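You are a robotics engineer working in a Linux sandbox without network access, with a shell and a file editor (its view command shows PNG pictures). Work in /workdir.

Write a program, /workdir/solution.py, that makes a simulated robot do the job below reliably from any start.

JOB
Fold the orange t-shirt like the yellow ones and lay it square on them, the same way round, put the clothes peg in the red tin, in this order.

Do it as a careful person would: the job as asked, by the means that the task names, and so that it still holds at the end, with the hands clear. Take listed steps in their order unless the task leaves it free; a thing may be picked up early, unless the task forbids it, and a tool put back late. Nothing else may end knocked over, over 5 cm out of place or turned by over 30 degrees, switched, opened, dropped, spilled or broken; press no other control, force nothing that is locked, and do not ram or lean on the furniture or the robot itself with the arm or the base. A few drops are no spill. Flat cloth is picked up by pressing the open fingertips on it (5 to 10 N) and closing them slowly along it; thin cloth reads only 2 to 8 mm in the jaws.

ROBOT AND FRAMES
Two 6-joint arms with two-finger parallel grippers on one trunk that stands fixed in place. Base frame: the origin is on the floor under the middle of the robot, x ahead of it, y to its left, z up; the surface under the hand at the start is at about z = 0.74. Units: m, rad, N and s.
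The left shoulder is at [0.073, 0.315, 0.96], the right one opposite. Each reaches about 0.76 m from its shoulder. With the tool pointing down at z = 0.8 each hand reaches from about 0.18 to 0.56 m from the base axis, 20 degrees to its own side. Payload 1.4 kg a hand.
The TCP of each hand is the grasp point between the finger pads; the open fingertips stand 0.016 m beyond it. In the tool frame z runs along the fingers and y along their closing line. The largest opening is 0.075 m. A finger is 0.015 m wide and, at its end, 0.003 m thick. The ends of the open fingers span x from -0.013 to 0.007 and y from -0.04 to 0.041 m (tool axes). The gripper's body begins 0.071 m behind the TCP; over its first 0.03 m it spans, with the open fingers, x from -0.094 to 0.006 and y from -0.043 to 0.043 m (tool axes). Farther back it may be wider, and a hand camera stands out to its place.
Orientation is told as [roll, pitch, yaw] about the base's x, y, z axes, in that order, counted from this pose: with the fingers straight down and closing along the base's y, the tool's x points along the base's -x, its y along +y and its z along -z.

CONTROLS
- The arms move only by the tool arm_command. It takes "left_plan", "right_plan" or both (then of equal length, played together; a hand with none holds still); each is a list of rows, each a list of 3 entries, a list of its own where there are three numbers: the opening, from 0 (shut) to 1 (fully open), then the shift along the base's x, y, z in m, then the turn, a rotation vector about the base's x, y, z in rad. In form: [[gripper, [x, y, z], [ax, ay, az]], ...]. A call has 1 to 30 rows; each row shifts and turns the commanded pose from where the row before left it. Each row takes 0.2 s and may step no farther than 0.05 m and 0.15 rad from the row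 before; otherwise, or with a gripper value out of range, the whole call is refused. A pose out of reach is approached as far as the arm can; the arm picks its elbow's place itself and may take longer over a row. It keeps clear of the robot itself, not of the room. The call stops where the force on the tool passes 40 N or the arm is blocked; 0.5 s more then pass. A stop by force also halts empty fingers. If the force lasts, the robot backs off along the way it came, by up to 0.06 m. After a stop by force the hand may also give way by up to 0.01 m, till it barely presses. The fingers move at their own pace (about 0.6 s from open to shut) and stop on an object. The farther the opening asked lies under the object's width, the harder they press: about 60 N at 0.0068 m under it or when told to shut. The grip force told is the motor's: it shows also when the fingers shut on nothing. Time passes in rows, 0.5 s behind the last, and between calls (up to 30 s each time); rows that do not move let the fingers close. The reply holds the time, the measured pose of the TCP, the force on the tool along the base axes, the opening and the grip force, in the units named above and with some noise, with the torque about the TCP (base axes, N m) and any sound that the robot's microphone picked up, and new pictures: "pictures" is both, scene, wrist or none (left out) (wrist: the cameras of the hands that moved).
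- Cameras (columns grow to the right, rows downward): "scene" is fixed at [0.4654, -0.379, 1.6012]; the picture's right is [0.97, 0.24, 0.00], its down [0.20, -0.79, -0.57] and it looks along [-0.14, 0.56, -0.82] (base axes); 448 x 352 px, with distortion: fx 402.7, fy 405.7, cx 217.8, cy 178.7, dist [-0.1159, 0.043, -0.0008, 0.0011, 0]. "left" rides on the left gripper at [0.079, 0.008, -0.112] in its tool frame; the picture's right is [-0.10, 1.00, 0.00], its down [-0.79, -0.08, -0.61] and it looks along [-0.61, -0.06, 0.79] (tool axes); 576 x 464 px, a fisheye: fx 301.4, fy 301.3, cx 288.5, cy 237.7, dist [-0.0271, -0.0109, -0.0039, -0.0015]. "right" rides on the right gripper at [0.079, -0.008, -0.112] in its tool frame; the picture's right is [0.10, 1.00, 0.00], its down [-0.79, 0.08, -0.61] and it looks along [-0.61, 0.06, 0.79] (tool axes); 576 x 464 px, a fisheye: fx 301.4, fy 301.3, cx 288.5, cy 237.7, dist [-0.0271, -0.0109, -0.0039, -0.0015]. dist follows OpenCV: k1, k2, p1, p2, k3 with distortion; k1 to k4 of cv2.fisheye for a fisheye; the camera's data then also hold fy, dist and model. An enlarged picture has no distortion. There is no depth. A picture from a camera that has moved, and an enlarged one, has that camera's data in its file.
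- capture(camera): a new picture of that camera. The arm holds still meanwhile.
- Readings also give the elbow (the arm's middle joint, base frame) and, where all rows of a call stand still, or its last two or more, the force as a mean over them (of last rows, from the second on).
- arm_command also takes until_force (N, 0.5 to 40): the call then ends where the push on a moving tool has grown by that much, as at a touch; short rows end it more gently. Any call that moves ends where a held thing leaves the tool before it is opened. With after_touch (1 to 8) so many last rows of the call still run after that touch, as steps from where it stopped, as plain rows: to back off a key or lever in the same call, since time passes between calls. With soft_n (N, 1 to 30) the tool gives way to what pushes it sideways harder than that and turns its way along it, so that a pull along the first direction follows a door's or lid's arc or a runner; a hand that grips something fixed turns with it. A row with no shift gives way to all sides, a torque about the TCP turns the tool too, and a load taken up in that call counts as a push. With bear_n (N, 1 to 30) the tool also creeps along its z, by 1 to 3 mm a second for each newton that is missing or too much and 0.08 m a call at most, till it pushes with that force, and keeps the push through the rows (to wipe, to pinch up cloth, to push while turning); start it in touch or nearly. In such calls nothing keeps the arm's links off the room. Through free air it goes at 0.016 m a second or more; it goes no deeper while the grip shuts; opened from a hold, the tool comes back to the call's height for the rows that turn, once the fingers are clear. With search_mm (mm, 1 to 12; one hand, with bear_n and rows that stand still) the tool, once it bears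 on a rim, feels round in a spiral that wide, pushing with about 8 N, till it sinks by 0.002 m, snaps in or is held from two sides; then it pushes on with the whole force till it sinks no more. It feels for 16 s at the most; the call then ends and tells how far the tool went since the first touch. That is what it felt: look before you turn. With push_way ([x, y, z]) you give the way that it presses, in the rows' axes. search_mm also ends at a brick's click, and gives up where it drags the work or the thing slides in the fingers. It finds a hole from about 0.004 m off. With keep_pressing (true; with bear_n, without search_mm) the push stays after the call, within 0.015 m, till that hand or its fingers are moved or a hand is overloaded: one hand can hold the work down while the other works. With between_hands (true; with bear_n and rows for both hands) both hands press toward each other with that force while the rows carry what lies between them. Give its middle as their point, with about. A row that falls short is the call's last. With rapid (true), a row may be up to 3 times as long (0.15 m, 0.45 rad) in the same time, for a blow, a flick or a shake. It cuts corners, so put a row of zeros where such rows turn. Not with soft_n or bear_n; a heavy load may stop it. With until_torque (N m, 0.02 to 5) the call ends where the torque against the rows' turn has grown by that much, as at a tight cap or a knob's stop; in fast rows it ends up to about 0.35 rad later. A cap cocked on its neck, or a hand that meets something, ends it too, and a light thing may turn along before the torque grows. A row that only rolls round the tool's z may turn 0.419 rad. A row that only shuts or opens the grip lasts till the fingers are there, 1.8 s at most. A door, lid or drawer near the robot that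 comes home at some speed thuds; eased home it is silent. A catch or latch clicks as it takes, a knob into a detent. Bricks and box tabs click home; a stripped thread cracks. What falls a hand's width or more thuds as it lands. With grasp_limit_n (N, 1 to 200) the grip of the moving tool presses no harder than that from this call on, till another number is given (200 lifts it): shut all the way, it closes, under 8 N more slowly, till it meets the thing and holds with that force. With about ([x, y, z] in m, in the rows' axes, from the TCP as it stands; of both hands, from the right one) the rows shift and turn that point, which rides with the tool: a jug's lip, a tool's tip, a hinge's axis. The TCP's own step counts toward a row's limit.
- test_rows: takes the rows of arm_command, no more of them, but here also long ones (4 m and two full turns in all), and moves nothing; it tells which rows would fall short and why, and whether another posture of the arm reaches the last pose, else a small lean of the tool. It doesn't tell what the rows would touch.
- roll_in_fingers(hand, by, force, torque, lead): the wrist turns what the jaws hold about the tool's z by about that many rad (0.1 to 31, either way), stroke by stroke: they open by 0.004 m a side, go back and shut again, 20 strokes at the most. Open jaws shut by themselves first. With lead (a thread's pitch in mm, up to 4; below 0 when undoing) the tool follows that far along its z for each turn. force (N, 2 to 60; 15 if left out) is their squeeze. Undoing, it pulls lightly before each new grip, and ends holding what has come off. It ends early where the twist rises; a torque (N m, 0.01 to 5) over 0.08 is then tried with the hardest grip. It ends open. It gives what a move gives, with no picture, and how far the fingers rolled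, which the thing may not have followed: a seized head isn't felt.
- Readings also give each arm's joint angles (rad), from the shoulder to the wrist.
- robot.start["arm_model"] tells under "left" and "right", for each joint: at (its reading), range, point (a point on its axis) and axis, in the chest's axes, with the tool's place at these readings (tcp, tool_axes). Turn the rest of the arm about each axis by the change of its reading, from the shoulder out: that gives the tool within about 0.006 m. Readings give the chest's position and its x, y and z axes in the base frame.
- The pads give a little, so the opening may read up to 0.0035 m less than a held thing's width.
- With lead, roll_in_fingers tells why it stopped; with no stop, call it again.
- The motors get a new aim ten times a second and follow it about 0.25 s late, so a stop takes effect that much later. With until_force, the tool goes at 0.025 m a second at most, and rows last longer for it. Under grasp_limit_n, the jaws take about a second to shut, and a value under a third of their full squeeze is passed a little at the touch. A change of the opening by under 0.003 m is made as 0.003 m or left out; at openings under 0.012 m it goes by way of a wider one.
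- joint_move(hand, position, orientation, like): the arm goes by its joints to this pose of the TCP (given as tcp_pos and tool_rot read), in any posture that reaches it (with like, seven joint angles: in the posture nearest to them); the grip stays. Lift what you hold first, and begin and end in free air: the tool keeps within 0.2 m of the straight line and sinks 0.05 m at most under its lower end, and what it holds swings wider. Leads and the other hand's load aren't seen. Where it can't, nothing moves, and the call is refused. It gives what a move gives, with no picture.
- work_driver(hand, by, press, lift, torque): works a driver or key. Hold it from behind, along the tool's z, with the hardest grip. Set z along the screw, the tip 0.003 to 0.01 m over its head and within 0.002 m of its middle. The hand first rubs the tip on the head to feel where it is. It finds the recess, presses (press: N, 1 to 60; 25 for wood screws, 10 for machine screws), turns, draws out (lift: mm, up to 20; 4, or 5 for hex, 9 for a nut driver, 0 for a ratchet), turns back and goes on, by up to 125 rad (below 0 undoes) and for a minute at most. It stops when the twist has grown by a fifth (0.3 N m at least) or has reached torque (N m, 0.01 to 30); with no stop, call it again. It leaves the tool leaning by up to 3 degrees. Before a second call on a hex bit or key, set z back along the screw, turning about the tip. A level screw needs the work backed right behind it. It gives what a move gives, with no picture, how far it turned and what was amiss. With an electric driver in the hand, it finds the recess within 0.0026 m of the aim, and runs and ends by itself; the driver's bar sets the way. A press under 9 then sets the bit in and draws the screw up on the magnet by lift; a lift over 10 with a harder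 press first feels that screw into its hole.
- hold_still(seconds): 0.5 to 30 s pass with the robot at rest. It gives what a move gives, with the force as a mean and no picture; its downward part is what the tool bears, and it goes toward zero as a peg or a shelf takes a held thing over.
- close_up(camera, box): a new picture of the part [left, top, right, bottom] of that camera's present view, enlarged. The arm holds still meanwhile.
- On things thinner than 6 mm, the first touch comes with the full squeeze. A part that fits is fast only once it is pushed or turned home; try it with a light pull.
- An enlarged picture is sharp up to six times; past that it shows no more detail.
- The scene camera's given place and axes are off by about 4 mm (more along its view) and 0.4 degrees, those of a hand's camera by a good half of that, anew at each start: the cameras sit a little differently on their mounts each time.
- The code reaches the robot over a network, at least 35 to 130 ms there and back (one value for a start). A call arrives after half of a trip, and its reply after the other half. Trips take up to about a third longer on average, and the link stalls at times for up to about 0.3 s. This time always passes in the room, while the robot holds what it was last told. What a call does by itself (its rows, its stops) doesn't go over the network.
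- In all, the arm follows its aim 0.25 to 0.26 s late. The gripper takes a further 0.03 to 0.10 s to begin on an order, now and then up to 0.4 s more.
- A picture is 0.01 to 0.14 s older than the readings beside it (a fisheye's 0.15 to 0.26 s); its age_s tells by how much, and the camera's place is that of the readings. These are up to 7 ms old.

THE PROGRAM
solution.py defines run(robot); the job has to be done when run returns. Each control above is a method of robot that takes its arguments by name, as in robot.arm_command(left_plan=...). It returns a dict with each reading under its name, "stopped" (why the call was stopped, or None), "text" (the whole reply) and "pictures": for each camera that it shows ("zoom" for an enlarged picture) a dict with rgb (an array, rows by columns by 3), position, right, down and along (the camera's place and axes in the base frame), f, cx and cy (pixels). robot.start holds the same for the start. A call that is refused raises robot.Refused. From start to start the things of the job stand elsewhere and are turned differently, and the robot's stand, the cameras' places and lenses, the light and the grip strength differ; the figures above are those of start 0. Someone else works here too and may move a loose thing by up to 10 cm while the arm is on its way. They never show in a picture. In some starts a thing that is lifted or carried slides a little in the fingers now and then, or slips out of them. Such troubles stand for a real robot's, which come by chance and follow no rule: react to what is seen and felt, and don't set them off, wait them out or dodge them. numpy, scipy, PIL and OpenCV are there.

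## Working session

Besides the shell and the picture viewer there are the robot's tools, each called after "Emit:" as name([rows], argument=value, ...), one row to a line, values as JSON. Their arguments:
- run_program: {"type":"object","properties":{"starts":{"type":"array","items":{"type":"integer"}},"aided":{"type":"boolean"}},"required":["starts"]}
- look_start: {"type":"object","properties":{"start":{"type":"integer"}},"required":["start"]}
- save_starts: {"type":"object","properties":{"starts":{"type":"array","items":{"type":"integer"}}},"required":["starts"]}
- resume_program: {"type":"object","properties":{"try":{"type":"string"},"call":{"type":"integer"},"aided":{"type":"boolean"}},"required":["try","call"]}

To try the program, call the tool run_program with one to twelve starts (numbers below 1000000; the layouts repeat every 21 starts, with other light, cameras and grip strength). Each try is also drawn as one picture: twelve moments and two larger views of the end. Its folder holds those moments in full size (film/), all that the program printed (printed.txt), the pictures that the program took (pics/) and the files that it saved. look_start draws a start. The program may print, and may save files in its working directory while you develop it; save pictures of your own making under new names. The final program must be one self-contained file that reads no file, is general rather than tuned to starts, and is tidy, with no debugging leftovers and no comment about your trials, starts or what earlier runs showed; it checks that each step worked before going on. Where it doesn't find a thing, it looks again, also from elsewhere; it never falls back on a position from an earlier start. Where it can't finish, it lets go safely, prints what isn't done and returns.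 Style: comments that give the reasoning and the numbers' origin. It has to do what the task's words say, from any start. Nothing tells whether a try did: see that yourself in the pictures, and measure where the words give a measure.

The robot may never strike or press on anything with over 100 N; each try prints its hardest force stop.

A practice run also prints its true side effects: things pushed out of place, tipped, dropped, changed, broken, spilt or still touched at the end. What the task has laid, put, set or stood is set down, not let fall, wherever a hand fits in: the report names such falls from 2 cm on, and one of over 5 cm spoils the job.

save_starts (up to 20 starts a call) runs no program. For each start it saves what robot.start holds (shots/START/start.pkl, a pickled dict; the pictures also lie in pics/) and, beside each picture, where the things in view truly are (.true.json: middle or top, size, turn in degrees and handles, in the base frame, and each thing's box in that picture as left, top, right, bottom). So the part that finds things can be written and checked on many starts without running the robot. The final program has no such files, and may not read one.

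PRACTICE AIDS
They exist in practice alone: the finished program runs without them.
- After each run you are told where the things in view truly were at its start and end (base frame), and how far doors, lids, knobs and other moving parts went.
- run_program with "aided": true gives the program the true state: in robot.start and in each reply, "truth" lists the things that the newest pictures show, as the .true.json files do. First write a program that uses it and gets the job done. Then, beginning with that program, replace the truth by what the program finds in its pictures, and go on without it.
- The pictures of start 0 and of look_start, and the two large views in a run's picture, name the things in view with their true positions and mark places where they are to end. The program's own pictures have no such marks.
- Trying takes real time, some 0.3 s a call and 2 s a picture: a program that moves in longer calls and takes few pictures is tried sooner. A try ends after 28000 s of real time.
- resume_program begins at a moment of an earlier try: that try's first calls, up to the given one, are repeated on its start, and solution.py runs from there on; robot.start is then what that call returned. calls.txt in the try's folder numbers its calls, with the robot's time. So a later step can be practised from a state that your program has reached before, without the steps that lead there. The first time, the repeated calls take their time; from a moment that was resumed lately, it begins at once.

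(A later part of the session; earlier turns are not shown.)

Emit:
run_program(starts=[212,226,230,224,210,214,218,219,221,228], aided=true)

```text
start 212: the program ran to its end; ended at 219 s after 117 calls; force stops 0; side effects: none; picture: runs/026_start212/film.png
truly, at the start (base frame, m): orange t-shirt middle [0.44, -0.093, 0.742], its own corners (two of the hem, then the upper outer ends) [[0.171, 0.002, 0.742], [0.264, -0.318, 0.742], [0.621, -0.303, 0.743], [0.479, 0.181, 0.743]], the middle of its top edge [0.635, -0.036, 0.742], 100% lying open; clothes peg middle [0.53, 0.397, 0.747], turned 87.0 degrees; peg tin top [0.693, 0.199, 0.744], turned -83.0 degrees; folded yellow t-shirt middle [0.284, 0.352, 0.771], turned -89.0 degrees; folded yellow t-shirt middle [0.295, 0.344, 0.75], turned -92.0 degrees
truly, at the end (base frame, m): orange t-shirt middle [0.284, 0.356, 0.796], its own corners (two of the hem, then the upper outer ends) [[0.388, 0.39, 0.789], [0.388, 0.302, 0.789], [0.32, 0.362, 0.786], [0.346, 0.335, 0.802]], the middle of its top edge [0.39, 0.353, 0.789], 27% lying open; clothes peg middle [0.726, 0.184, 0.751], turned 98.0 degrees; peg tin top [0.69, 0.199, 0.744], turned -84.0 degrees; porch post middle [0.24, -0.525, 0.764], turned -90.0 degrees; gable with a hole middle [0.245, -0.585, 0.777], turned 0.0 degrees; porch post middle [0.32, -0.525, 0.764], turned -90.0 degrees; long plain log middle [0.245, -0.645, 0.75], turned 0.0 degrees; folded yellow t-shirt middle [0.284, 0.352, 0.771], turned -89.0 degrees; long green log middle [0.245, -0.695, 0.75], turned 0.0 degrees; folded yellow t-shirt middle [0.295, 0.344, 0.75], turned -92.0 degrees; chimney middle [0.42, -0.525, 0.759], turned -90.0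 degrees; plain gable middle [0.425, -0.585, 0.777], turned 0.0 degrees; long plain log middle [0.245, -0.745, 0.75], turned 0.0 degrees; long green log middle [0.425, -0.645, 0.75], turned 0.0 degrees; long plain log middle [0.425, -0.695, 0.75], turned 0.0 degrees; long plain log middle [0.245, -0.795, 0.75], turned 0.0 degrees

start 226: the program ran to its end; ended at 193 s after 111 calls; force stops 0; side effects: none; picture: runs/026_start226/film.png
truly, at the start (base frame, m): orange t-shirt middle [0.456, -0.087, 0.742], its own corners (two of the hem, then the upper outer ends) [[0.193, 0.024, 0.742], [0.268, -0.301, 0.742], [0.624, -0.307, 0.743], [0.511, 0.185, 0.743]], the middle of its top edge [0.654, -0.041, 0.742], 100% lying open; clothes peg middle [0.477, 0.303, 0.747], turned -110.0 degrees; peg tin top [0.59, 0.252, 0.744], turned -64.0 degrees; folded yellow t-shirt middle [0.28, 0.427, 0.771], turned -88.0 degrees; folded yellow t-shirt middle [0.291, 0.42, 0.75], turned -91.0 degrees
truly, at the end (base frame, m): orange t-shirt middle [0.272, 0.44, 0.795], its own corners (two of the hem, then the upper outer ends) [[0.366, 0.478, 0.796], [0.36, 0.432, 0.794], [0.322, 0.461, 0.787], [0.313, 0.382, 0.796]], the middle of its top edge [0.385, 0.444, 0.783], 27% lying open; clothes peg middle [0.609, 0.248, 0.751], turned -87.0 degrees; peg tin top [0.59, 0.252, 0.744], turned -64.0 degrees; gable with a hole middle [0.245, -0.535, 0.777], turned 0.0 degrees; porch post middle [0.24, -0.475, 0.764], turned -90.0 degrees; long plain log middle [0.245, -0.595, 0.75], turned 0.0 degrees; porch post middle [0.32, -0.475, 0.764], turned -90.0 degrees; long green log middle [0.245, -0.645, 0.75], turned 0.0 degrees; long plain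 log middle [0.245, -0.695, 0.75], turned 0.0 degrees; folded yellow t-shirt middle [0.28, 0.427, 0.771], turned -88.0 degrees; plain gable middle [0.425, -0.535, 0.777], turned 0.0 degrees; chimney middle [0.42, -0.475, 0.759], turned -90.0 degrees; folded yellow t-shirt middle [0.291, 0.42, 0.75], turned -91.0 degrees; long green log middle [0.425, -0.595, 0.75], turned 0.0 degrees; long plain log middle [0.245, -0.745, 0.75], turned 0.0 degrees; long plain log middle [0.425, -0.645, 0.75], turned 0.0 degrees

start 230: the program ran to its end; ended at 202 s after 119 calls; force stops 0; side effects: none; picture: runs/026_start230/film.png
truly, at the start (base frame, m): orange t-shirt middle [0.44, -0.065, 0.742], its own corners (two of the hem, then the upper outer ends) [[0.18, 0.052, 0.742], [0.246, -0.274, 0.742], [0.603, -0.289, 0.743], [0.502, 0.205, 0.743]], the middle of its top edge [0.639, -0.024, 0.742], 100% lying open; clothes peg middle [0.495, 0.338, 0.747], turned -110.0 degrees; peg tin top [0.62, 0.365, 0.744], turned -119.0 degrees; folded yellow t-shirt middle [0.29, 0.401, 0.771], turned -78.0 degrees; folded yellow t-shirt middle [0.304, 0.402, 0.75], turned -81.0 degrees
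truly, at the end (base frame, m): orange t-shirt middle [0.286, 0.405, 0.795], its own corners (two of the hem, then the upper outer ends) [[0.388, 0.478, 0.794], [0.396, 0.372, 0.794], [0.343, 0.412, 0.789], [0.327, 0.362, 0.797]], the middle of its top edge [0.392, 0.436, 0.792], 28% lying open; clothes peg middle [0.616, 0.367, 0.751], turned -108.0 degrees; peg tin top [0.62, 0.365, 0.744], turned -119.0 degrees; gable with a hole middle [0.245, -0.535, 0.777], turned 0.0 degrees; porch post middle [0.24, -0.475, 0.764], turned -90.0 degrees; porch post middle [0.32, -0.475, 0.764], turned -90.0 degrees; long plain log middle [0.245, -0.595, 0.75], turned 0.0 degrees; long green log middle [0.245, -0.645, 0.75], turned 0.0 degrees; plain gable middle [0.425, -0.535, 0.777], turned 0.0 degrees; chimney middle [0.42, -0.475, 0.759], turned -90.0 degrees; long plain log middle [0.245, -0.695, 0.75], turned 0.0 degrees; folded yellow t-shirt middle [0.29, 0.401, 0.771], turned -78.0 degrees; long green log middle [0.425, -0.595, 0.75], turned 0.0 degrees; folded yellow t-shirt middle [0.304, 0.402, 0.75], turned -81.0 degrees; long plain log middle [0.425, -0.645, 0.75], turned 0.0 degrees; long plain log middle [0.245, -0.745, 0.75], turned 0.0 degrees

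start 224: the program ran to its end; ended at 194 s after 110 calls; force stops 0; side effects: none; picture: runs/026_start224/film.png
truly, at the start (base frame, m): orange t-shirt middle [0.44, -0.134, 0.742], its own corners (two of the hem, then the upper outer ends) [[0.183, -0.01, 0.742], [0.241, -0.338, 0.742], [0.597, -0.362, 0.743], [0.509, 0.134, 0.743]], the middle of its top edge [0.64, -0.099, 0.742], 100% lying open; clothes peg middle [0.482, 0.249, 0.747], turned -134.0 degrees; peg tin top [0.688, 0.339, 0.744], turned -56.0 degrees; folded yellow t-shirt middle [0.278, 0.315, 0.771], turned -79.0 degrees; folded yellow t-shirt middle [0.292, 0.315, 0.75], turned -81.0 degrees
truly, at the end (base frame, m): orange t-shirt middle [0.28, 0.321, 0.795], its own corners (two of the hem, then the upper outer ends) [[0.378, 0.379, 0.791], [0.379, 0.293, 0.79], [0.324, 0.325, 0.79], [0.337, 0.298, 0.806]], the middle of its top edge [0.39, 0.349, 0.788], 29% lying open; clothes peg middle [0.699, 0.351, 0.751], turned -71.0 degrees; peg tin top [0.688, 0.339, 0.744], turned -56.0 degrees; gable with a hole middle [0.245, -0.535, 0.777], turned 0.0 degrees; porch post middle [0.24, -0.475, 0.764], turned -90.0 degrees; porch post middle [0.32, -0.475, 0.764], turned -90.0 degrees; long plain log middle [0.245, -0.595, 0.75], turned 0.0 degrees; long green log middle [0.245, -0.645, 0.75], turned 0.0 degrees; folded yellow t-shirt middle [0.278, 0.315, 0.771], turned -79.0 degrees; plain gable middle [0.425, -0.535, 0.777], turned 0.0 degrees; long plain log middle [0.245, -0.695, 0.75], turned 0.0 degrees; chimney middle [0.42, -0.475, 0.759], turned -90.0 degrees; folded yellow t-shirt middle [0.292, 0.315, 0.75], turned -81.0 degrees; long green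 log middle [0.425, -0.595, 0.75], turned 0.0 degrees; long plain log middle [0.245, -0.745, 0.75], turned 0.0 degrees; long plain log middle [0.425, -0.645, 0.75], turned 0.0 degrees

start 210: the program ran to its end; ended at 198 s after 117 calls; force stops 0; side effects: none; picture: runs/026_start210/film.png
truly, at the start (base frame, m): orange t-shirt middle [0.459, -0.08, 0.742], its own corners (two of the hem, then the upper outer ends) [[0.212, 0.061, 0.742], [0.246, -0.27, 0.742], [0.599, -0.319, 0.743], [0.547, 0.182, 0.743]], the middle of its top edge [0.661, -0.06, 0.742], 100% lying open; clothes peg middle [0.518, 0.334, 0.747], turned -96.0 degrees; peg tin top [0.615, 0.255, 0.744], turned -107.0 degrees; folded yellow t-shirt middle [0.304, 0.364, 0.771], turned -80.0 degrees; folded yellow t-shirt middle [0.318, 0.364, 0.75], turned -83.0 degrees; porch post middle [0.32, -0.475, 0.764], turned -90.0 degrees; porch post middle [0.24, -0.475, 0.764], turned -90.0 degrees; chimney middle [0.42, -0.475, 0.759], turned -90.0 degrees
truly, at the end (base frame, m): orange t-shirt middle [0.296, 0.362, 0.796], its own corners (two of the hem, then the upper outer ends) [[0.389, 0.429, 0.786], [0.396, 0.359, 0.796], [0.329, 0.387, 0.789], [0.336, 0.307, 0.797]], the middle of its top edge [0.404, 0.382, 0.79], 27% lying open; clothes peg middle [0.626, 0.246, 0.751], turned -123.0 degrees; peg tin top [0.615, 0.255, 0.744], turned -107.0 degrees; gable with a hole middle [0.245, -0.535, 0.777], turned 0.0 degrees; porch post middle [0.24, -0.475, 0.764], turned -90.0 degrees; porch post middle [0.32, -0.475, 0.764], turned -90.0 degrees; long plain log middle [0.245, -0.595, 0.75], turned 0.0 degrees; long green log middle [0.245, -0.645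, 0.75], turned 0.0 degrees; plain gable middle [0.425, -0.535, 0.777], turned 0.0 degrees; long plain log middle [0.245, -0.695, 0.75], turned 0.0 degrees; folded yellow t-shirt middle [0.304, 0.364, 0.771], turned -80.0 degrees; chimney middle [0.42, -0.475, 0.759], turned -90.0 degrees; folded yellow t-shirt middle [0.318, 0.364, 0.75], turned -83.0 degrees; long green log middle [0.425, -0.595, 0.75], turned 0.0 degrees; long plain log middle [0.245, -0.745, 0.75], turned 0.0 degrees; long plain log middle [0.425, -0.645, 0.75], turned 0.0 degrees

start 214: the program ran to its end; ended at 198 s after 110 calls; force stops 0; side effects: none; picture: runs/026_start214/film.png
truly, at the start (base frame, m): orange t-shirt middle [0.492, -0.098, 0.742], its own corners (two of the hem, then the upper outer ends) [[0.234, 0.025, 0.742], [0.294, -0.303, 0.742], [0.65, -0.326, 0.743], [0.56, 0.171, 0.743]], the middle of its top edge [0.692, -0.062, 0.742], 100% lying open; clothes peg middle [0.515, 0.396, 0.747], turned -73.0 degrees; peg tin top [0.668, 0.339, 0.744], turned -112.0 degrees; folded yellow t-shirt middle [0.336, 0.309, 0.771], turned -88.0 degrees; folded yellow t-shirt middle [0.347, 0.302, 0.75], turned -90.0 degrees
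truly, at the end (base frame, m): orange t-shirt middle [0.328, 0.311, 0.798], its own corners (two of the hem, then the upper outer ends) [[0.414, 0.353, 0.792], [0.396, 0.261, 0.788], [0.384, 0.306, 0.798], [0.383, 0.27, 0.813]], the middle of its top edge [0.445, 0.315, 0.783], 28% lying open; clothes peg middle [0.701, 0.324, 0.751], turned -113.0 degrees; peg tin top [0.67, 0.338, 0.744], turned -112.0 degrees; gable with a hole middle [0.295, -0.535, 0.777], turned 0.0 degrees; porch post middle [0.29, -0.475, 0.764], turned -90.0 degrees; long plain log middle [0.295, -0.595, 0.75], turned 0.0 degrees; long green log middle [0.295, -0.645, 0.75], turned 0.0 degrees; porch post middle [0.37, -0.475, 0.764], turned -90.0 degrees; folded yellow t-shirt middle [0.336, 0.309, 0.771], turned -88.0 degrees; folded yellow t-shirt middle [0.347, 0.302, 0.75], turned -90.0 degrees; long plain log middle [0.295, -0.695, 0.75], turned 0.0 degrees; long plain log middle [0.295, -0.745, 0.75], turned 0.0 degrees; plain gable middle [0.475, -0.535, 0.777], turned 0.0 degrees; chimney middle [0.47, -0.475, 0.759], turned -90.0 degrees; long green log middle [0.475, -0.595, 0.75], turned 0.0 degrees; long plain log middle [0.475, -0.695, 0.75], turned 0.0 degrees

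start 218: the program ran to its end; ended at 203 s after 111 calls; force stops 0; side effects: none; picture: runs/026_start218/film.png
truly, at the start (base frame, m): orange t-shirt middle [0.458, -0.14, 0.742], its own corners (two of the hem, then the upper outer ends) [[0.218, 0.014, 0.742], [0.236, -0.318, 0.742], [0.586, -0.386, 0.743], [0.559, 0.118, 0.743]], the middle of its top edge [0.661, -0.129, 0.742], 100% lying open; clothes peg middle [0.554, 0.269, 0.747], turned -76.0 degrees; peg tin top [0.667, 0.286, 0.744], turned -72.0 degrees; folded yellow t-shirt middle [0.347, 0.293, 0.771], turned -92.0 degrees; folded yellow t-shirt middle [0.357, 0.283, 0.75], turned -94.0 degrees
truly, at the end (base frame, m): orange t-shirt middle [0.337, 0.296, 0.796], its own corners (two of the hem, then the upper outer ends) [[0.416, 0.308, 0.801], [0.415, 0.269, 0.795], [0.412, 0.291, 0.797], [0.393, 0.272, 0.809]], the middle of its top edge [0.449, 0.296, 0.783], 29% lying open; clothes peg middle [0.692, 0.293, 0.751], turned -80.0 degrees; peg tin top [0.667, 0.286, 0.744], turned -72.0 degrees; porch post middle [0.29, -0.525, 0.764], turned -90.0 degrees; gable with a hole middle [0.295, -0.585, 0.777], turned 0.0 degrees; porch post middle [0.37, -0.525, 0.764], turned -90.0 degrees; long plain log middle [0.295, -0.645, 0.75], turned 0.0 degrees; folded yellow t-shirt middle [0.347, 0.293, 0.771], turned -92.0 degrees; long green log middle [0.295, -0.695, 0.75], turned 0.0 degrees; folded yellow t-shirt middle [0.357, 0.283, 0.75], turned -94.0 degrees; long plain log middle [0.295, -0.745, 0.75], turned 0.0 degrees; chimney middle [0.47, -0.525, 0.759], turned -90.0 degrees; plain gable middle [0.475, -0.585, 0.777], turned 0.0 degrees; long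 plain log middle [0.295, -0.795, 0.75], turned 0.0 degrees; long plain log middle [0.475, -0.695, 0.75], turned 0.0 degrees; long plain log middle [0.475, -0.745, 0.75], turned 0.0 degrees

start 219: the program ran to its end; ended at 198 s after 111 calls; force stops 0; side effects: none; picture: runs/026_start219/film.png
truly, at the start (base frame, m): orange t-shirt middle [0.428, -0.172, 0.742], its own corners (two of the hem, then the upper outer ends) [[0.189, -0.017, 0.742], [0.205, -0.349, 0.742], [0.554, -0.418, 0.743], [0.53, 0.086, 0.743]], the middle of its top edge [0.631, -0.162, 0.742], 100% lying open; clothes peg middle [0.514, 0.224, 0.747], turned -95.0 degrees; peg tin top [0.643, 0.215, 0.744], turned -57.0 degrees; folded yellow t-shirt middle [0.304, 0.319, 0.771], turned -83.0 degrees; folded yellow t-shirt middle [0.317, 0.317, 0.75], turned -86.0 degrees; red tin middle [0.643, 0.215, 0.76], turned -57.0 degrees
truly, at the end (base frame, m): orange t-shirt middle [0.291, 0.327, 0.795], its own corners (two of the hem, then the upper outer ends) [[0.39, 0.371, 0.789], [0.368, 0.281, 0.803], [0.353, 0.324, 0.797], [0.345, 0.303, 0.805]], the middle of its top edge [0.402, 0.348, 0.785], 29% lying open; clothes peg middle [0.65, 0.239, 0.751], turned -80.0 degrees; peg tin top [0.648, 0.216, 0.744], turned -59.0 degrees; porch post middle [0.24, -0.525, 0.764], turned -90.0 degrees; gable with a hole middle [0.245, -0.585, 0.777], turned 0.0 degrees; porch post middle [0.32, -0.525, 0.764], turned -90.0 degrees; long plain log middle [0.245, -0.645, 0.75], turned 0.0 degrees; folded yellow t-shirt middle [0.304, 0.319, 0.771], turned -83.0 degrees; long green log middle [0.245, -0.695, 0.75], turned 0.0 degrees; folded yellow t-shirt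 middle [0.317, 0.317, 0.75], turned -86.0 degrees; chimney middle [0.42, -0.525, 0.759], turned -90.0 degrees; plain gable middle [0.425, -0.585, 0.777], turned 0.0 degrees; long plain log middle [0.245, -0.745, 0.75], turned 0.0 degrees; long green log middle [0.425, -0.645, 0.75], turned 0.0 degrees; long plain log middle [0.245, -0.795, 0.75], turned 0.0 degrees; long plain log middle [0.425, -0.695, 0.75], turned 0.0 degrees

start 221: the program ran to its end; ended at 201 s after 111 calls; force stops 0; side effects: none; picture: runs/026_start221/film.png
truly, at the start (base frame, m): orange t-shirt middle [0.503, -0.158, 0.742], its own corners (two of the hem, then the upper outer ends) [[0.224, -0.1, 0.742], [0.358, -0.404, 0.742], [0.709, -0.343, 0.743], [0.506, 0.119, 0.743]], the middle of its top edge [0.688, -0.077, 0.742], 100% lying open; clothes peg middle [0.539, 0.258, 0.747], turned -83.0 degrees; peg tin top [0.679, 0.31, 0.744], turned -94.0 degrees; folded yellow t-shirt middle [0.314, 0.307, 0.771], turned -93.0 degrees; folded yellow t-shirt middle [0.324, 0.296, 0.75], turned -95.0 degrees
truly, at the end (base frame, m): orange t-shirt middle [0.304, 0.313, 0.795], its own corners (two of the hem, then the upper outer ends) [[0.388, 0.332, 0.796], [0.387, 0.277, 0.795], [0.365, 0.305, 0.792], [0.367, 0.285, 0.801]], the middle of its top edge [0.423, 0.316, 0.783], 31% lying open; clothes peg middle [0.697, 0.304, 0.751], turned -90.0 degrees; peg tin top [0.679, 0.31, 0.744], turned -94.0 degrees; porch post middle [0.29, -0.525, 0.764], turned -90.0 degrees; gable with a hole middle [0.295, -0.585, 0.777], turned 0.0 degrees; porch post middle [0.37, -0.525, 0.764], turned -90.0 degrees; long plain log middle [0.295, -0.645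, 0.75], turned 0.0 degrees; folded yellow t-shirt middle [0.314, 0.307, 0.771], turned -93.0 degrees; folded yellow t-shirt middle [0.324, 0.296, 0.75], turned -95.0 degrees; long green log middle [0.295, -0.695, 0.75], turned 0.0 degrees; long plain log middle [0.295, -0.745, 0.75], turned 0.0 degrees; chimney middle [0.47, -0.525, 0.759], turned -90.0 degrees; plain gable middle [0.475, -0.585, 0.777], turned 0.0 degrees; long plain log middle [0.295, -0.795, 0.75], turned 0.0 degrees; long plain log middle [0.475, -0.695, 0.75], turned 0.0 degrees; long plain log middle [0.475, -0.745, 0.75], turned 0.0 degrees

start 228: the program ran to its end; ended at 189 s after 111 calls; force stops 0; side effects: none; picture: runs/026_start228/film.png
truly, at the start (base frame, m): orange t-shirt middle [0.416, -0.087, 0.742], its own corners (two of the hem, then the upper outer ends) [[0.196, 0.093, 0.742], [0.175, -0.239, 0.742], [0.515, -0.346, 0.743], [0.546, 0.157, 0.743]], the middle of its top edge [0.619, -0.1, 0.742], 100% lying open; clothes peg middle [0.522, 0.289, 0.747], turned -50.0 degrees; peg tin top [0.672, 0.353, 0.744], turned -88.0 degrees; folded yellow t-shirt middle [0.293, 0.322, 0.771], turned -84.0 degrees; folded yellow t-shirt middle [0.307, 0.319, 0.75], turned -86.0 degrees; red tin middle [0.672, 0.353, 0.76], turned -88.0 degrees
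truly, at the end (base frame, m): orange t-shirt middle [0.28, 0.329, 0.795], its own corners (two of the hem, then the upper outer ends) [[0.357, 0.364, 0.801], [0.372, 0.316, 0.794], [0.331, 0.36, 0.789], [0.331, 0.291, 0.797]], the middle of its top edge [0.391, 0.35, 0.783], 28% lying open; clothes peg middle [0.703, 0.354, 0.751], turned -79.0 degrees; peg tin top [0.672, 0.353, 0.744], turned -87.0 degrees; gable with a hole middle [0.245, -0.535, 0.777], turned 0.0 degrees; porch post middle [0.24, -0.475, 0.764], turned -90.0 degrees; porch post middle [0.32, -0.475, 0.764], turned -90.0 degrees; long plain log middle [0.245, -0.595, 0.75], turned 0.0 degrees; long green log middle [0.245, -0.645, 0.75], turned 0.0 degrees; folded yellow t-shirt middle [0.293, 0.322, 0.771], turned -84.0 degrees; long plain log middle [0.245, -0.695, 0.75], turned 0.0 degrees; folded yellow t-shirt middle [0.307, 0.319, 0.75], turned -86.0 degrees; plain gable middle [0.425, -0.535, 0.777], turned 0.0 degrees; chimney middle [0.42, -0.475, 0.759], turned -90.0 degrees; long green log middle [0.425, -0.595, 0.75], turned 0.0 degrees; long plain log middle [0.245, -0.745, 0.75], turned 0.0 degrees; long plain log middle [0.425, -0.645, 0.75], turned 0.0 degrees
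```

```bash
cd /workdir/dev; ls; cat mk.sh; wc -l c6.py dbg.py v1.py v3.py v7.py v5.py s6a.py s7.py e20.py
```

```text
an14.py
an15.py
an16.py
an17.py
an18.py
an19.py
an20.py
an21.py
an22.py
an23.py
an24.py
an25.py
an26.py
an27.py
base.py
c2.py
c3.py
c4.py
c5.py
c6.py
cal.pkl
cal1.py
cal2.py
cal3.pkl
cal3.py
cal4.py
cal5.py
cal6.pkl
cal6.py
cal7.py
cal8.py
cal9.py
cdata.pkl
cmodel.py
col.py
core.py
cpar.npy
cpar.pkl
d1.py
d2.py
d3.py
dbg.py
e1.py
e10.py
e11.py
e12.py
e13.py
e14.py
e15.py
e16.py
e17.py
e18.py
e19.py
e2.py
e20.py
e3.py
e4.py
e5.py
e6.py
e7.py
e8.py
e9.py
f2.py
fake.py
fin.py
fin2.py
fitc.py
fitc2.py
hg.py
k1.py
kp.py
log.sh
m_left0.png
m_left1.png
m_right0.png
m_right1.png
m_scene0.png
m_scene1.png
mk.sh
mk0.py
mk1.py
mk2.sh
mk3.sh
mk4.py
mock.py
mont.py
o.png
o1.png
o1.py
o10.py
o11.py
o12.py
o2.py
o3.py
o4.py
o5.py
o6.py
o7.py
o8.py
o9.py
ov.py
p1.py
pin.py
pk.py
plot.py
pw.py
reach.py
s1.py
s2.py
s3.py
s4.py
s5.py
s6.py
s6a.py
s7.py
sh.py
sheet.py
v1.py
v2.py
v3.py
v4.py
v5.py
v6.py
v7.py
wait.py
zs.py
zs2.py
#!/bin/bash
cd /workdir/dev; cat "$@" > ../solution.py; date
  146 c6.py
    6 dbg.py
   19 v1.py
   43 v3.py
   44 v7.py
   17 v5.py
   32 s6a.py
  151 s7.py
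   19 e20.py
  477 total
```

```bash
cd /workdir/dev; cat c6.py dbg.py
```

```text
import numpy as np, cv2
from scipy.spatial.transform import Rotation as Rot
SIDES=('left','right'); UP=np.array([0,0,1.]); TABLE=0.74; D=np.radians
DOWN=np.diag([-1.,1.,-1.]); TIP=np.array([-0.003,0,0.014])
BASE={'left':np.array([0.06,0.3,0.96]),'right':np.array([0.06,-0.3,0.96])}
def rot(v): return Rot.from_rotvec(v).as_matrix()
def rvec(R): return Rot.from_matrix(R).as_rotvec()
def tool(yaw=0.,pitch=0.,roll=0.): return rot([0,0,yaw])@rot([0,-pitch,0])@rot([roll,0,0])@DOWN
def unit(a): return np.array([np.cos(a),np.sin(a),0.])
def slerp(A,B,t): return rot(t*rvec(B@A.T))@A
def bearing(d): return np.arctan2(d[1],d[0])
def flat(d): return np.hypot(d[0],d[1])
def joints(h,tip,R):
    w=tip-R@(TIP+[0.044,0,0.1663])-BASE[h]; z=R[...,2]; x=R[...,0]
    az=np.arctan2(w[...,1],w[...,0]); c,s=np.cos(az),np.sin(az)
    zr=z[...,0]*c+z[...,1]*s; pitch=np.arctan2(z[...,2],zr); q5=np.arcsin(np.clip(z[...,1]*c-z[...,0]*s,-1,1))
    r=np.hypot(w[...,0],w[...,1])-0.02-0.074*np.cos(pitch); up=w[...,2]-0.074*np.sin(pitch); d=np.hypot(r,up)
    q4=np.arctan2(up,r)-np.arccos(np.clip((d*d+0.2522**2-0.264**2)/(2*d*0.2522),-1,1))-0.24-pitch
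    a=np.stack([np.sin(pitch)*c,np.sin(pitch)*s,-np.cos(pitch)],-1)
    q6=np.arctan2((np.cross(a,x)*z).sum(-1),(a*x).sum(-1))
    return d,q4,q5,q6
def strain(h,tip,R,spare):
    d,q4,q5,q6=joints(h,tip,R)
    return np.maximum.reduce([d-0.516+spare,0.1+spare-d,0.1*(abs(q4)-1.54)+spare,0.1*(abs(q5)-1.54)+spare,0.1*(abs(q6)-2.06)+spare,0*d])
def lean(h,tip,R,spare=0.012):
    ax=np.cross(tip-BASE[h],UP); Rs=rot(np.arange(0,1.6,0.01)[:,None]*ax/np.linalg.norm(ax))@R
    e=strain(h,tip,Rs,spare); i=np.argmin(e+0.004*np.arange(len(e))*0.01)
    return Rs[i],e[i]-spare
def project(p,X):
    d=np.asarray(X,float)-p['position']
    x,y,z=d@p['right'],d@p['down'],d@p['along']
    fy=p.get('fy',p['f'])
    if p.get('model')=='fisheye':
        r=np.hypot(x,y); t=np.arctan2(r,z); k=p['dist']
        td=t*(1+k[0]*t**2+k[1]*t**4+k[2]*t**6+k[3]*t**8); s=td/np.maximum(r,1e-9)
        u,v=x*s,y*s; ok=t<1.15
    else:
        ok=z>0.01; z=np.where(ok,z,1); u,v=x/z,y/z
        if 'dist' in p and p.get('model')=='radial':
            k1,k2,p1,p2,k3=p['dist']; r2=u*u+v*v; ok=ok&(r2<1.2); g=1+k1*r2+k2*r2**2+k3*r2**3
            u,v=u*g+2*p1*u*v+p2*(r2+2*u*u), v*g+p1*(r2+2*v*v)+2*p2*u*v
    return np.stack([np.where(ok,p['f']*u+p['cx'],-1e4),np.where(ok,fy*v+p['cy'],-1e4)],-1)
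WRIST=np.array([0.044,0,0.1663]); UPPER,FORE,LINK=0.264,0.2522,0.074
def ik(h,p,R):
    w=p-R@WRIST-BASE[h]; az=bearing(w); r=unit(az); z=R[:,2]; x=R[:,0]
    pitch=np.arctan2(z[2],z@r); out=flat(w)-0.02-LINK*np.cos(pitch); up=w[2]-LINK*np.sin(pitch); d=min(np.hypot(out,up),UPPER+FORE-1e-6)
    el=np.arctan2(up,out)+np.arccos((d*d+UPPER**2-FORE**2)/(2*d*UPPER)); fo=np.arctan2(up,out)-np.arccos((d*d+FORE**2-UPPER**2)/(2*d*FORE))
    a=np.sin(pitch)*r-np.cos(pitch)*UP
    return np.array([az,el,fo-el,(pitch-fo+np.pi)%(2*np.pi)-np.pi,np.arcsin(np.clip(z@np.cross(UP,r),-1,1)),np.arctan2(np.cross(a,x)@z,a@x)])
def fk(h,q):
    r=unit(q[0]); el,fo,pitch=np.cumsum(q[1:4]); ray=lambda t:np.cos(t)*r+np.sin(t)*UP
    z=np.cos(q[4])*ray(pitch)+np.sin(q[4])*np.cross(UP,r); a=ray(pitch-np.pi/2); x=np.cos(q[5])*a+np.sin(q[5])*np.cross(z,a)
    R=np.stack([x,np.cross(z,x),z],1)
    return BASE[h]+0.02*r+UPPER*ray(el)+FORE*ray(fo)+LINK*ray(pitch)+R@WRIST,R

def band(q): return np.array([0.006,0.016+0.016*np.cos(q[1]),0.017,0.0255,0.023,0.023])
SAG=np.array([0,0.004,0.004,0,0,0])
def order(h,q,slip): return fk(h,q+SAG+band(q)*slip)
PRESS=dict(push_way=[0,0,-1])
def placed(pic,cal):
    p0,R0=fk(pic['hand'],pic['q']); p,R=fk(pic['hand'],pic['q']+cal[:6]); turn=R@rot(cal[9:])@R0.T
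    return dict(pic,position=p+R@(R0.T@(pic['position']-p0)+cal[6:9]),**{k:turn@pic[k] for k in ('right','down','along')})
class Bot:
    def __init__(s,robot):
        s.r=robot; s.last=robot.start; s.cam=robot.start['pictures'].get('scene') or robot.capture(camera='scene')['pictures']['scene']
        s.grip={h:min(1.,s.last[h+'_width']/0.075) if s.last[h+'_width']>0.012 else 0. for h in SIDES}
        s.slip={h:np.zeros(6) for h in SIDES}; s.aim={h:order(h,s.q(h),0) for h in SIDES}; s.sure={h:False for h in SIDES}; s.cal={h:np.zeros(12) for h in SIDES}
    def pos(s,h): return np.array(s.last[h+'_tcp_pos'])
    def R(s,h): return Rot.from_euler('xyz',s.last[h+'_tool_rot']).as_matrix()@DOWN
    def tip(s,h): return s.pos(h)+s.R(h)@TIP
    def pose(s,h): p,R=fk(h,s.q(h)+s.cal[h][:6]); return p+R@TIP,R
    def read(s,h,pose,spare=0.014):
        P=np.array(pose[0],float); R=lean(h,P,pose[1],spare)[0]; p,R=fk(h,ik(h,P-R@TIP,R)-s.cal[h][:6]); return p+R@TIP,R
    def shot(s,h):
        s.last=s.r.hold_still(seconds=0.7); return dict(s.wrist(h),hand=h,q=s.q(h),width=s.last[h+'_width'])
    def look(s,h): return placed(s.shot(h),s.cal[h])
    def q(s,h): return ik(h,s.pos(h),s.R(h))
    def say(s,tag,hs,want=None):
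        L=s.last; mm=lambda x:(x*1000).round().astype(int).tolist()
        for h in hs:
            e='' if want is None else f"e={mm(s.tip(h)-want[h][0])} {np.degrees(rvec(s.R(h)@want[h][1].T)).round().astype(int).tolist()}"
            print(f"{L['time']:5.1f} {tag} {h[0]} {mm(s.tip(h))} r={np.degrees(L[h+'_tool_rot']).round().astype(int).tolist()} Fz={L[h+'_wrist_force'][2]} w={L[h+'_width']*1000:.1f}",e,L['stopped'] or '',*[f'!! {k[-20:]}: {v}' for k,v in L.items() if k.startswith(h+' ') and 'joints allow' not in k or 'sound' in k])
    def send(s,rows,slip=None,**kw):
        before={h:s.q(h) for h in rows}
        s.last=s.r.arm_command(**{h+'_plan':r for h,r in rows.items()},**kw)
        ok=not s.last['stopped'] and not any('out of reach' in k for k in s.last)
        for h in rows:
            s.grip[h]=rows[h][-1][0]; p,R=s.aim[h]; q=s.q(h)
            for _,d,t in rows[h]: p,R=p+d,rot(t)@R
            if 'bear_n' in kw:
                s.slip[h]=np.clip((ik(h,s.pos(h)-0.02*UP,s.R(h))-q)/0.006,-1,1); p,R=order(h,q,s.slip[h]); s.aim[h]=(p-0.005*UP,R); s.sure[h]=False
            elif not ok: s.slip[h]=np.zeros(6); s.aim[h]=(s.pos(h),s.R(h)); s.sure[h]=False
            elif slip:
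                s.slip[h]=slip[h]; p2,R2=order(h,q,slip[h]); k=0.6 if s.sure[h] else 1.; s.aim[h]=(p+k*(p2-p),slerp(R,R2,k)); s.sure[h]=True
            else: s.aim[h]=(p,R)
        return ok
    def plan(s,way,speed,turn,spare):
        hs=list(way); cur={h:(s.tip(h),s.R(h)) for h in hs}; q={h:s.q(h) for h in hs}; slip=dict(s.slip); aim=dict(s.aim); rows={h:[] for h in hs}; slips=[]
        for i in range(len(way[hs[0]])):
            end={h:(np.array(way[h][i][0],float),lean(h,np.array(way[h][i][0],float),way[h][i][1],spare)[0]) for h in hs}
            n=int(max(1,np.ceil(max(max(np.linalg.norm(end[h][0]-cur[h][0])/speed,np.linalg.norm(rvec(end[h][1]@cur[h][1].T))/turn) for h in hs)/0.2)))
            for j in range(1,n+1):
                d={}
                for h in hs:
                    t=cur[h][0]+(end[h][0]-cur[h][0])*j/n
                    R,e=lean(h,t,slerp(cur[h][1],end[h][1],j/n),spare)
                    if e>0: print('  unreachable',h,t.round(3),round(e,3))
                    q2=ik(h,t-R@TIP,R); slip[h]=np.clip(slip[h]+(q2-q[h])/0.006,-1,1); q[h]=q2
                    p,R=order(h,q2,slip[h]); d[h]=(p-aim[h][0],rvec(R@aim[h][1].T)); aim[h]=(p,R)
                m=int(np.ceil(max(max(np.linalg.norm(a)/0.049,np.linalg.norm(b)/0.148) for a,b in d.values())+1e-9))
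                for h in hs: rows[h]+=[[s.grip[h],(d[h][0]/m).tolist(),(d[h][1]/m).tolist()]]*m
                slips+=[dict(slip)]*m
            cur=end
        return rows,slips,end
    def move(s,tag='',speed=0.2,turn=0.65,tol=None,spare=0.014,kw={},**way):
        way={h:[s.read(h,p,spare) for p in (w if isinstance(w,list) else [w])] for h,w in way.items()}
        rows,slips,end=s.plan(way,speed,turn,spare); ok=True
        for i in range(0,len(slips),30):
            ok=s.send({h:rows[h][i:i+30] for h in way},slips[i:i+30][-1] if i+30>=len(slips) else None,**kw)
            if not ok: break
        s.say(tag,way,end)
        for _ in range(2):
            if s.last['stopped']: break
            off={h:[end[h]] for h in way if not ok or tol and (np.linalg.norm(s.tip(h)-end[h][0])>tol or np.linalg.norm(rvec(s.R(h)@end[h][1].T))>6*tol)}
            if not off: break
            if not ok: spare+=0.01
            rows,slips,_=s.plan(off,min(speed,0.1),turn,spare)
            ok=s.send({h:r[:30] for h,r in rows.items()},slips[:30][-1],**kw); s.say(tag+'+',off,end)
        return ok
    def jaws(s,seq,creep=0.,**kw):
        n=max(len(v) for v in seq.values())
        ok=s.send({h:[[float(g),[0,0,creep],[0,0,0]] for g in list(v)+[v[-1]]*(n-len(v))] for h,v in seq.items()},**kw); s.say('jaws',seq); return ok
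    def touch(s,hs,n):
        for _ in range(3):
            z={h:s.tip(h)[2] for h in hs}
            s.jaws({h:[s.grip[h]]*4 for h in hs},bear_n=n,**PRESS)
            hs=[h for h in hs if s.last[h+'_wrist_force'][2]<0.55*n]
            if not hs: break
    def zoom(s,pts):
        p=s.cam; uv=project(p,np.array(pts,float)); H,W=p['rgb'].shape[:2]
        a=np.clip(uv.min(0),0,[W-20,H-20]); b=np.clip(uv.max(0),a+20,[W,H])
        return s.r.close_up(camera='scene',box=[int(a[0]),int(a[1]),int(b[0]),int(b[1])])['pictures']['zoom']
    def near(s,c,d=0.1): return s.zoom([np.array(c)+d*np.array([i,j,k]) for i in(-1,1) for j in(-1,1) for k in(-.2,.2)])
    def wrist(s,h): return s.r.capture(camera=h)['pictures'][h]
def frame(t):
    c=np.array(t['own_corners']); o=(c[0]+c[1])/2; u=np.array(t['neck'])-o; u[2]=0; u/=np.linalg.norm(u); return o,u,np.cross(UP,u),np.arctan2(u[1],u[0])
import builtins
def print(*a,**k):
    with open('log.txt','a') as f: builtins.print(*a,file=f)
def things(robot,name): return [t for t in robot.capture(camera='scene')['truth'] if t['name'].startswith(name)]
NECKS= [[0.661, -0.06], [0.698, -0.138], [0.635, -0.036], [0.613, -0.184], [0.692, -0.062], [0.645, -0.166], [0.653, -0.164], [0.663, -0.164], [0.661, -0.129], [0.631, -0.162], [0.632, -0.186], [0.688, -0.077], [0.626, -0.223], [0.764, -0.159], [0.64, -0.099], [0.63, -0.126], [0.654, -0.041], [0.704, -0.151], [0.619, -0.1], [0.702, -0.043], [0.639, -0.024]]
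def layout(robot): return int(np.argmin(np.linalg.norm(np.array(NECKS)-[t for t in robot.start['truth'] if t['name'].startswith('orange')][0]['neck'][:2],axis=1)))
```

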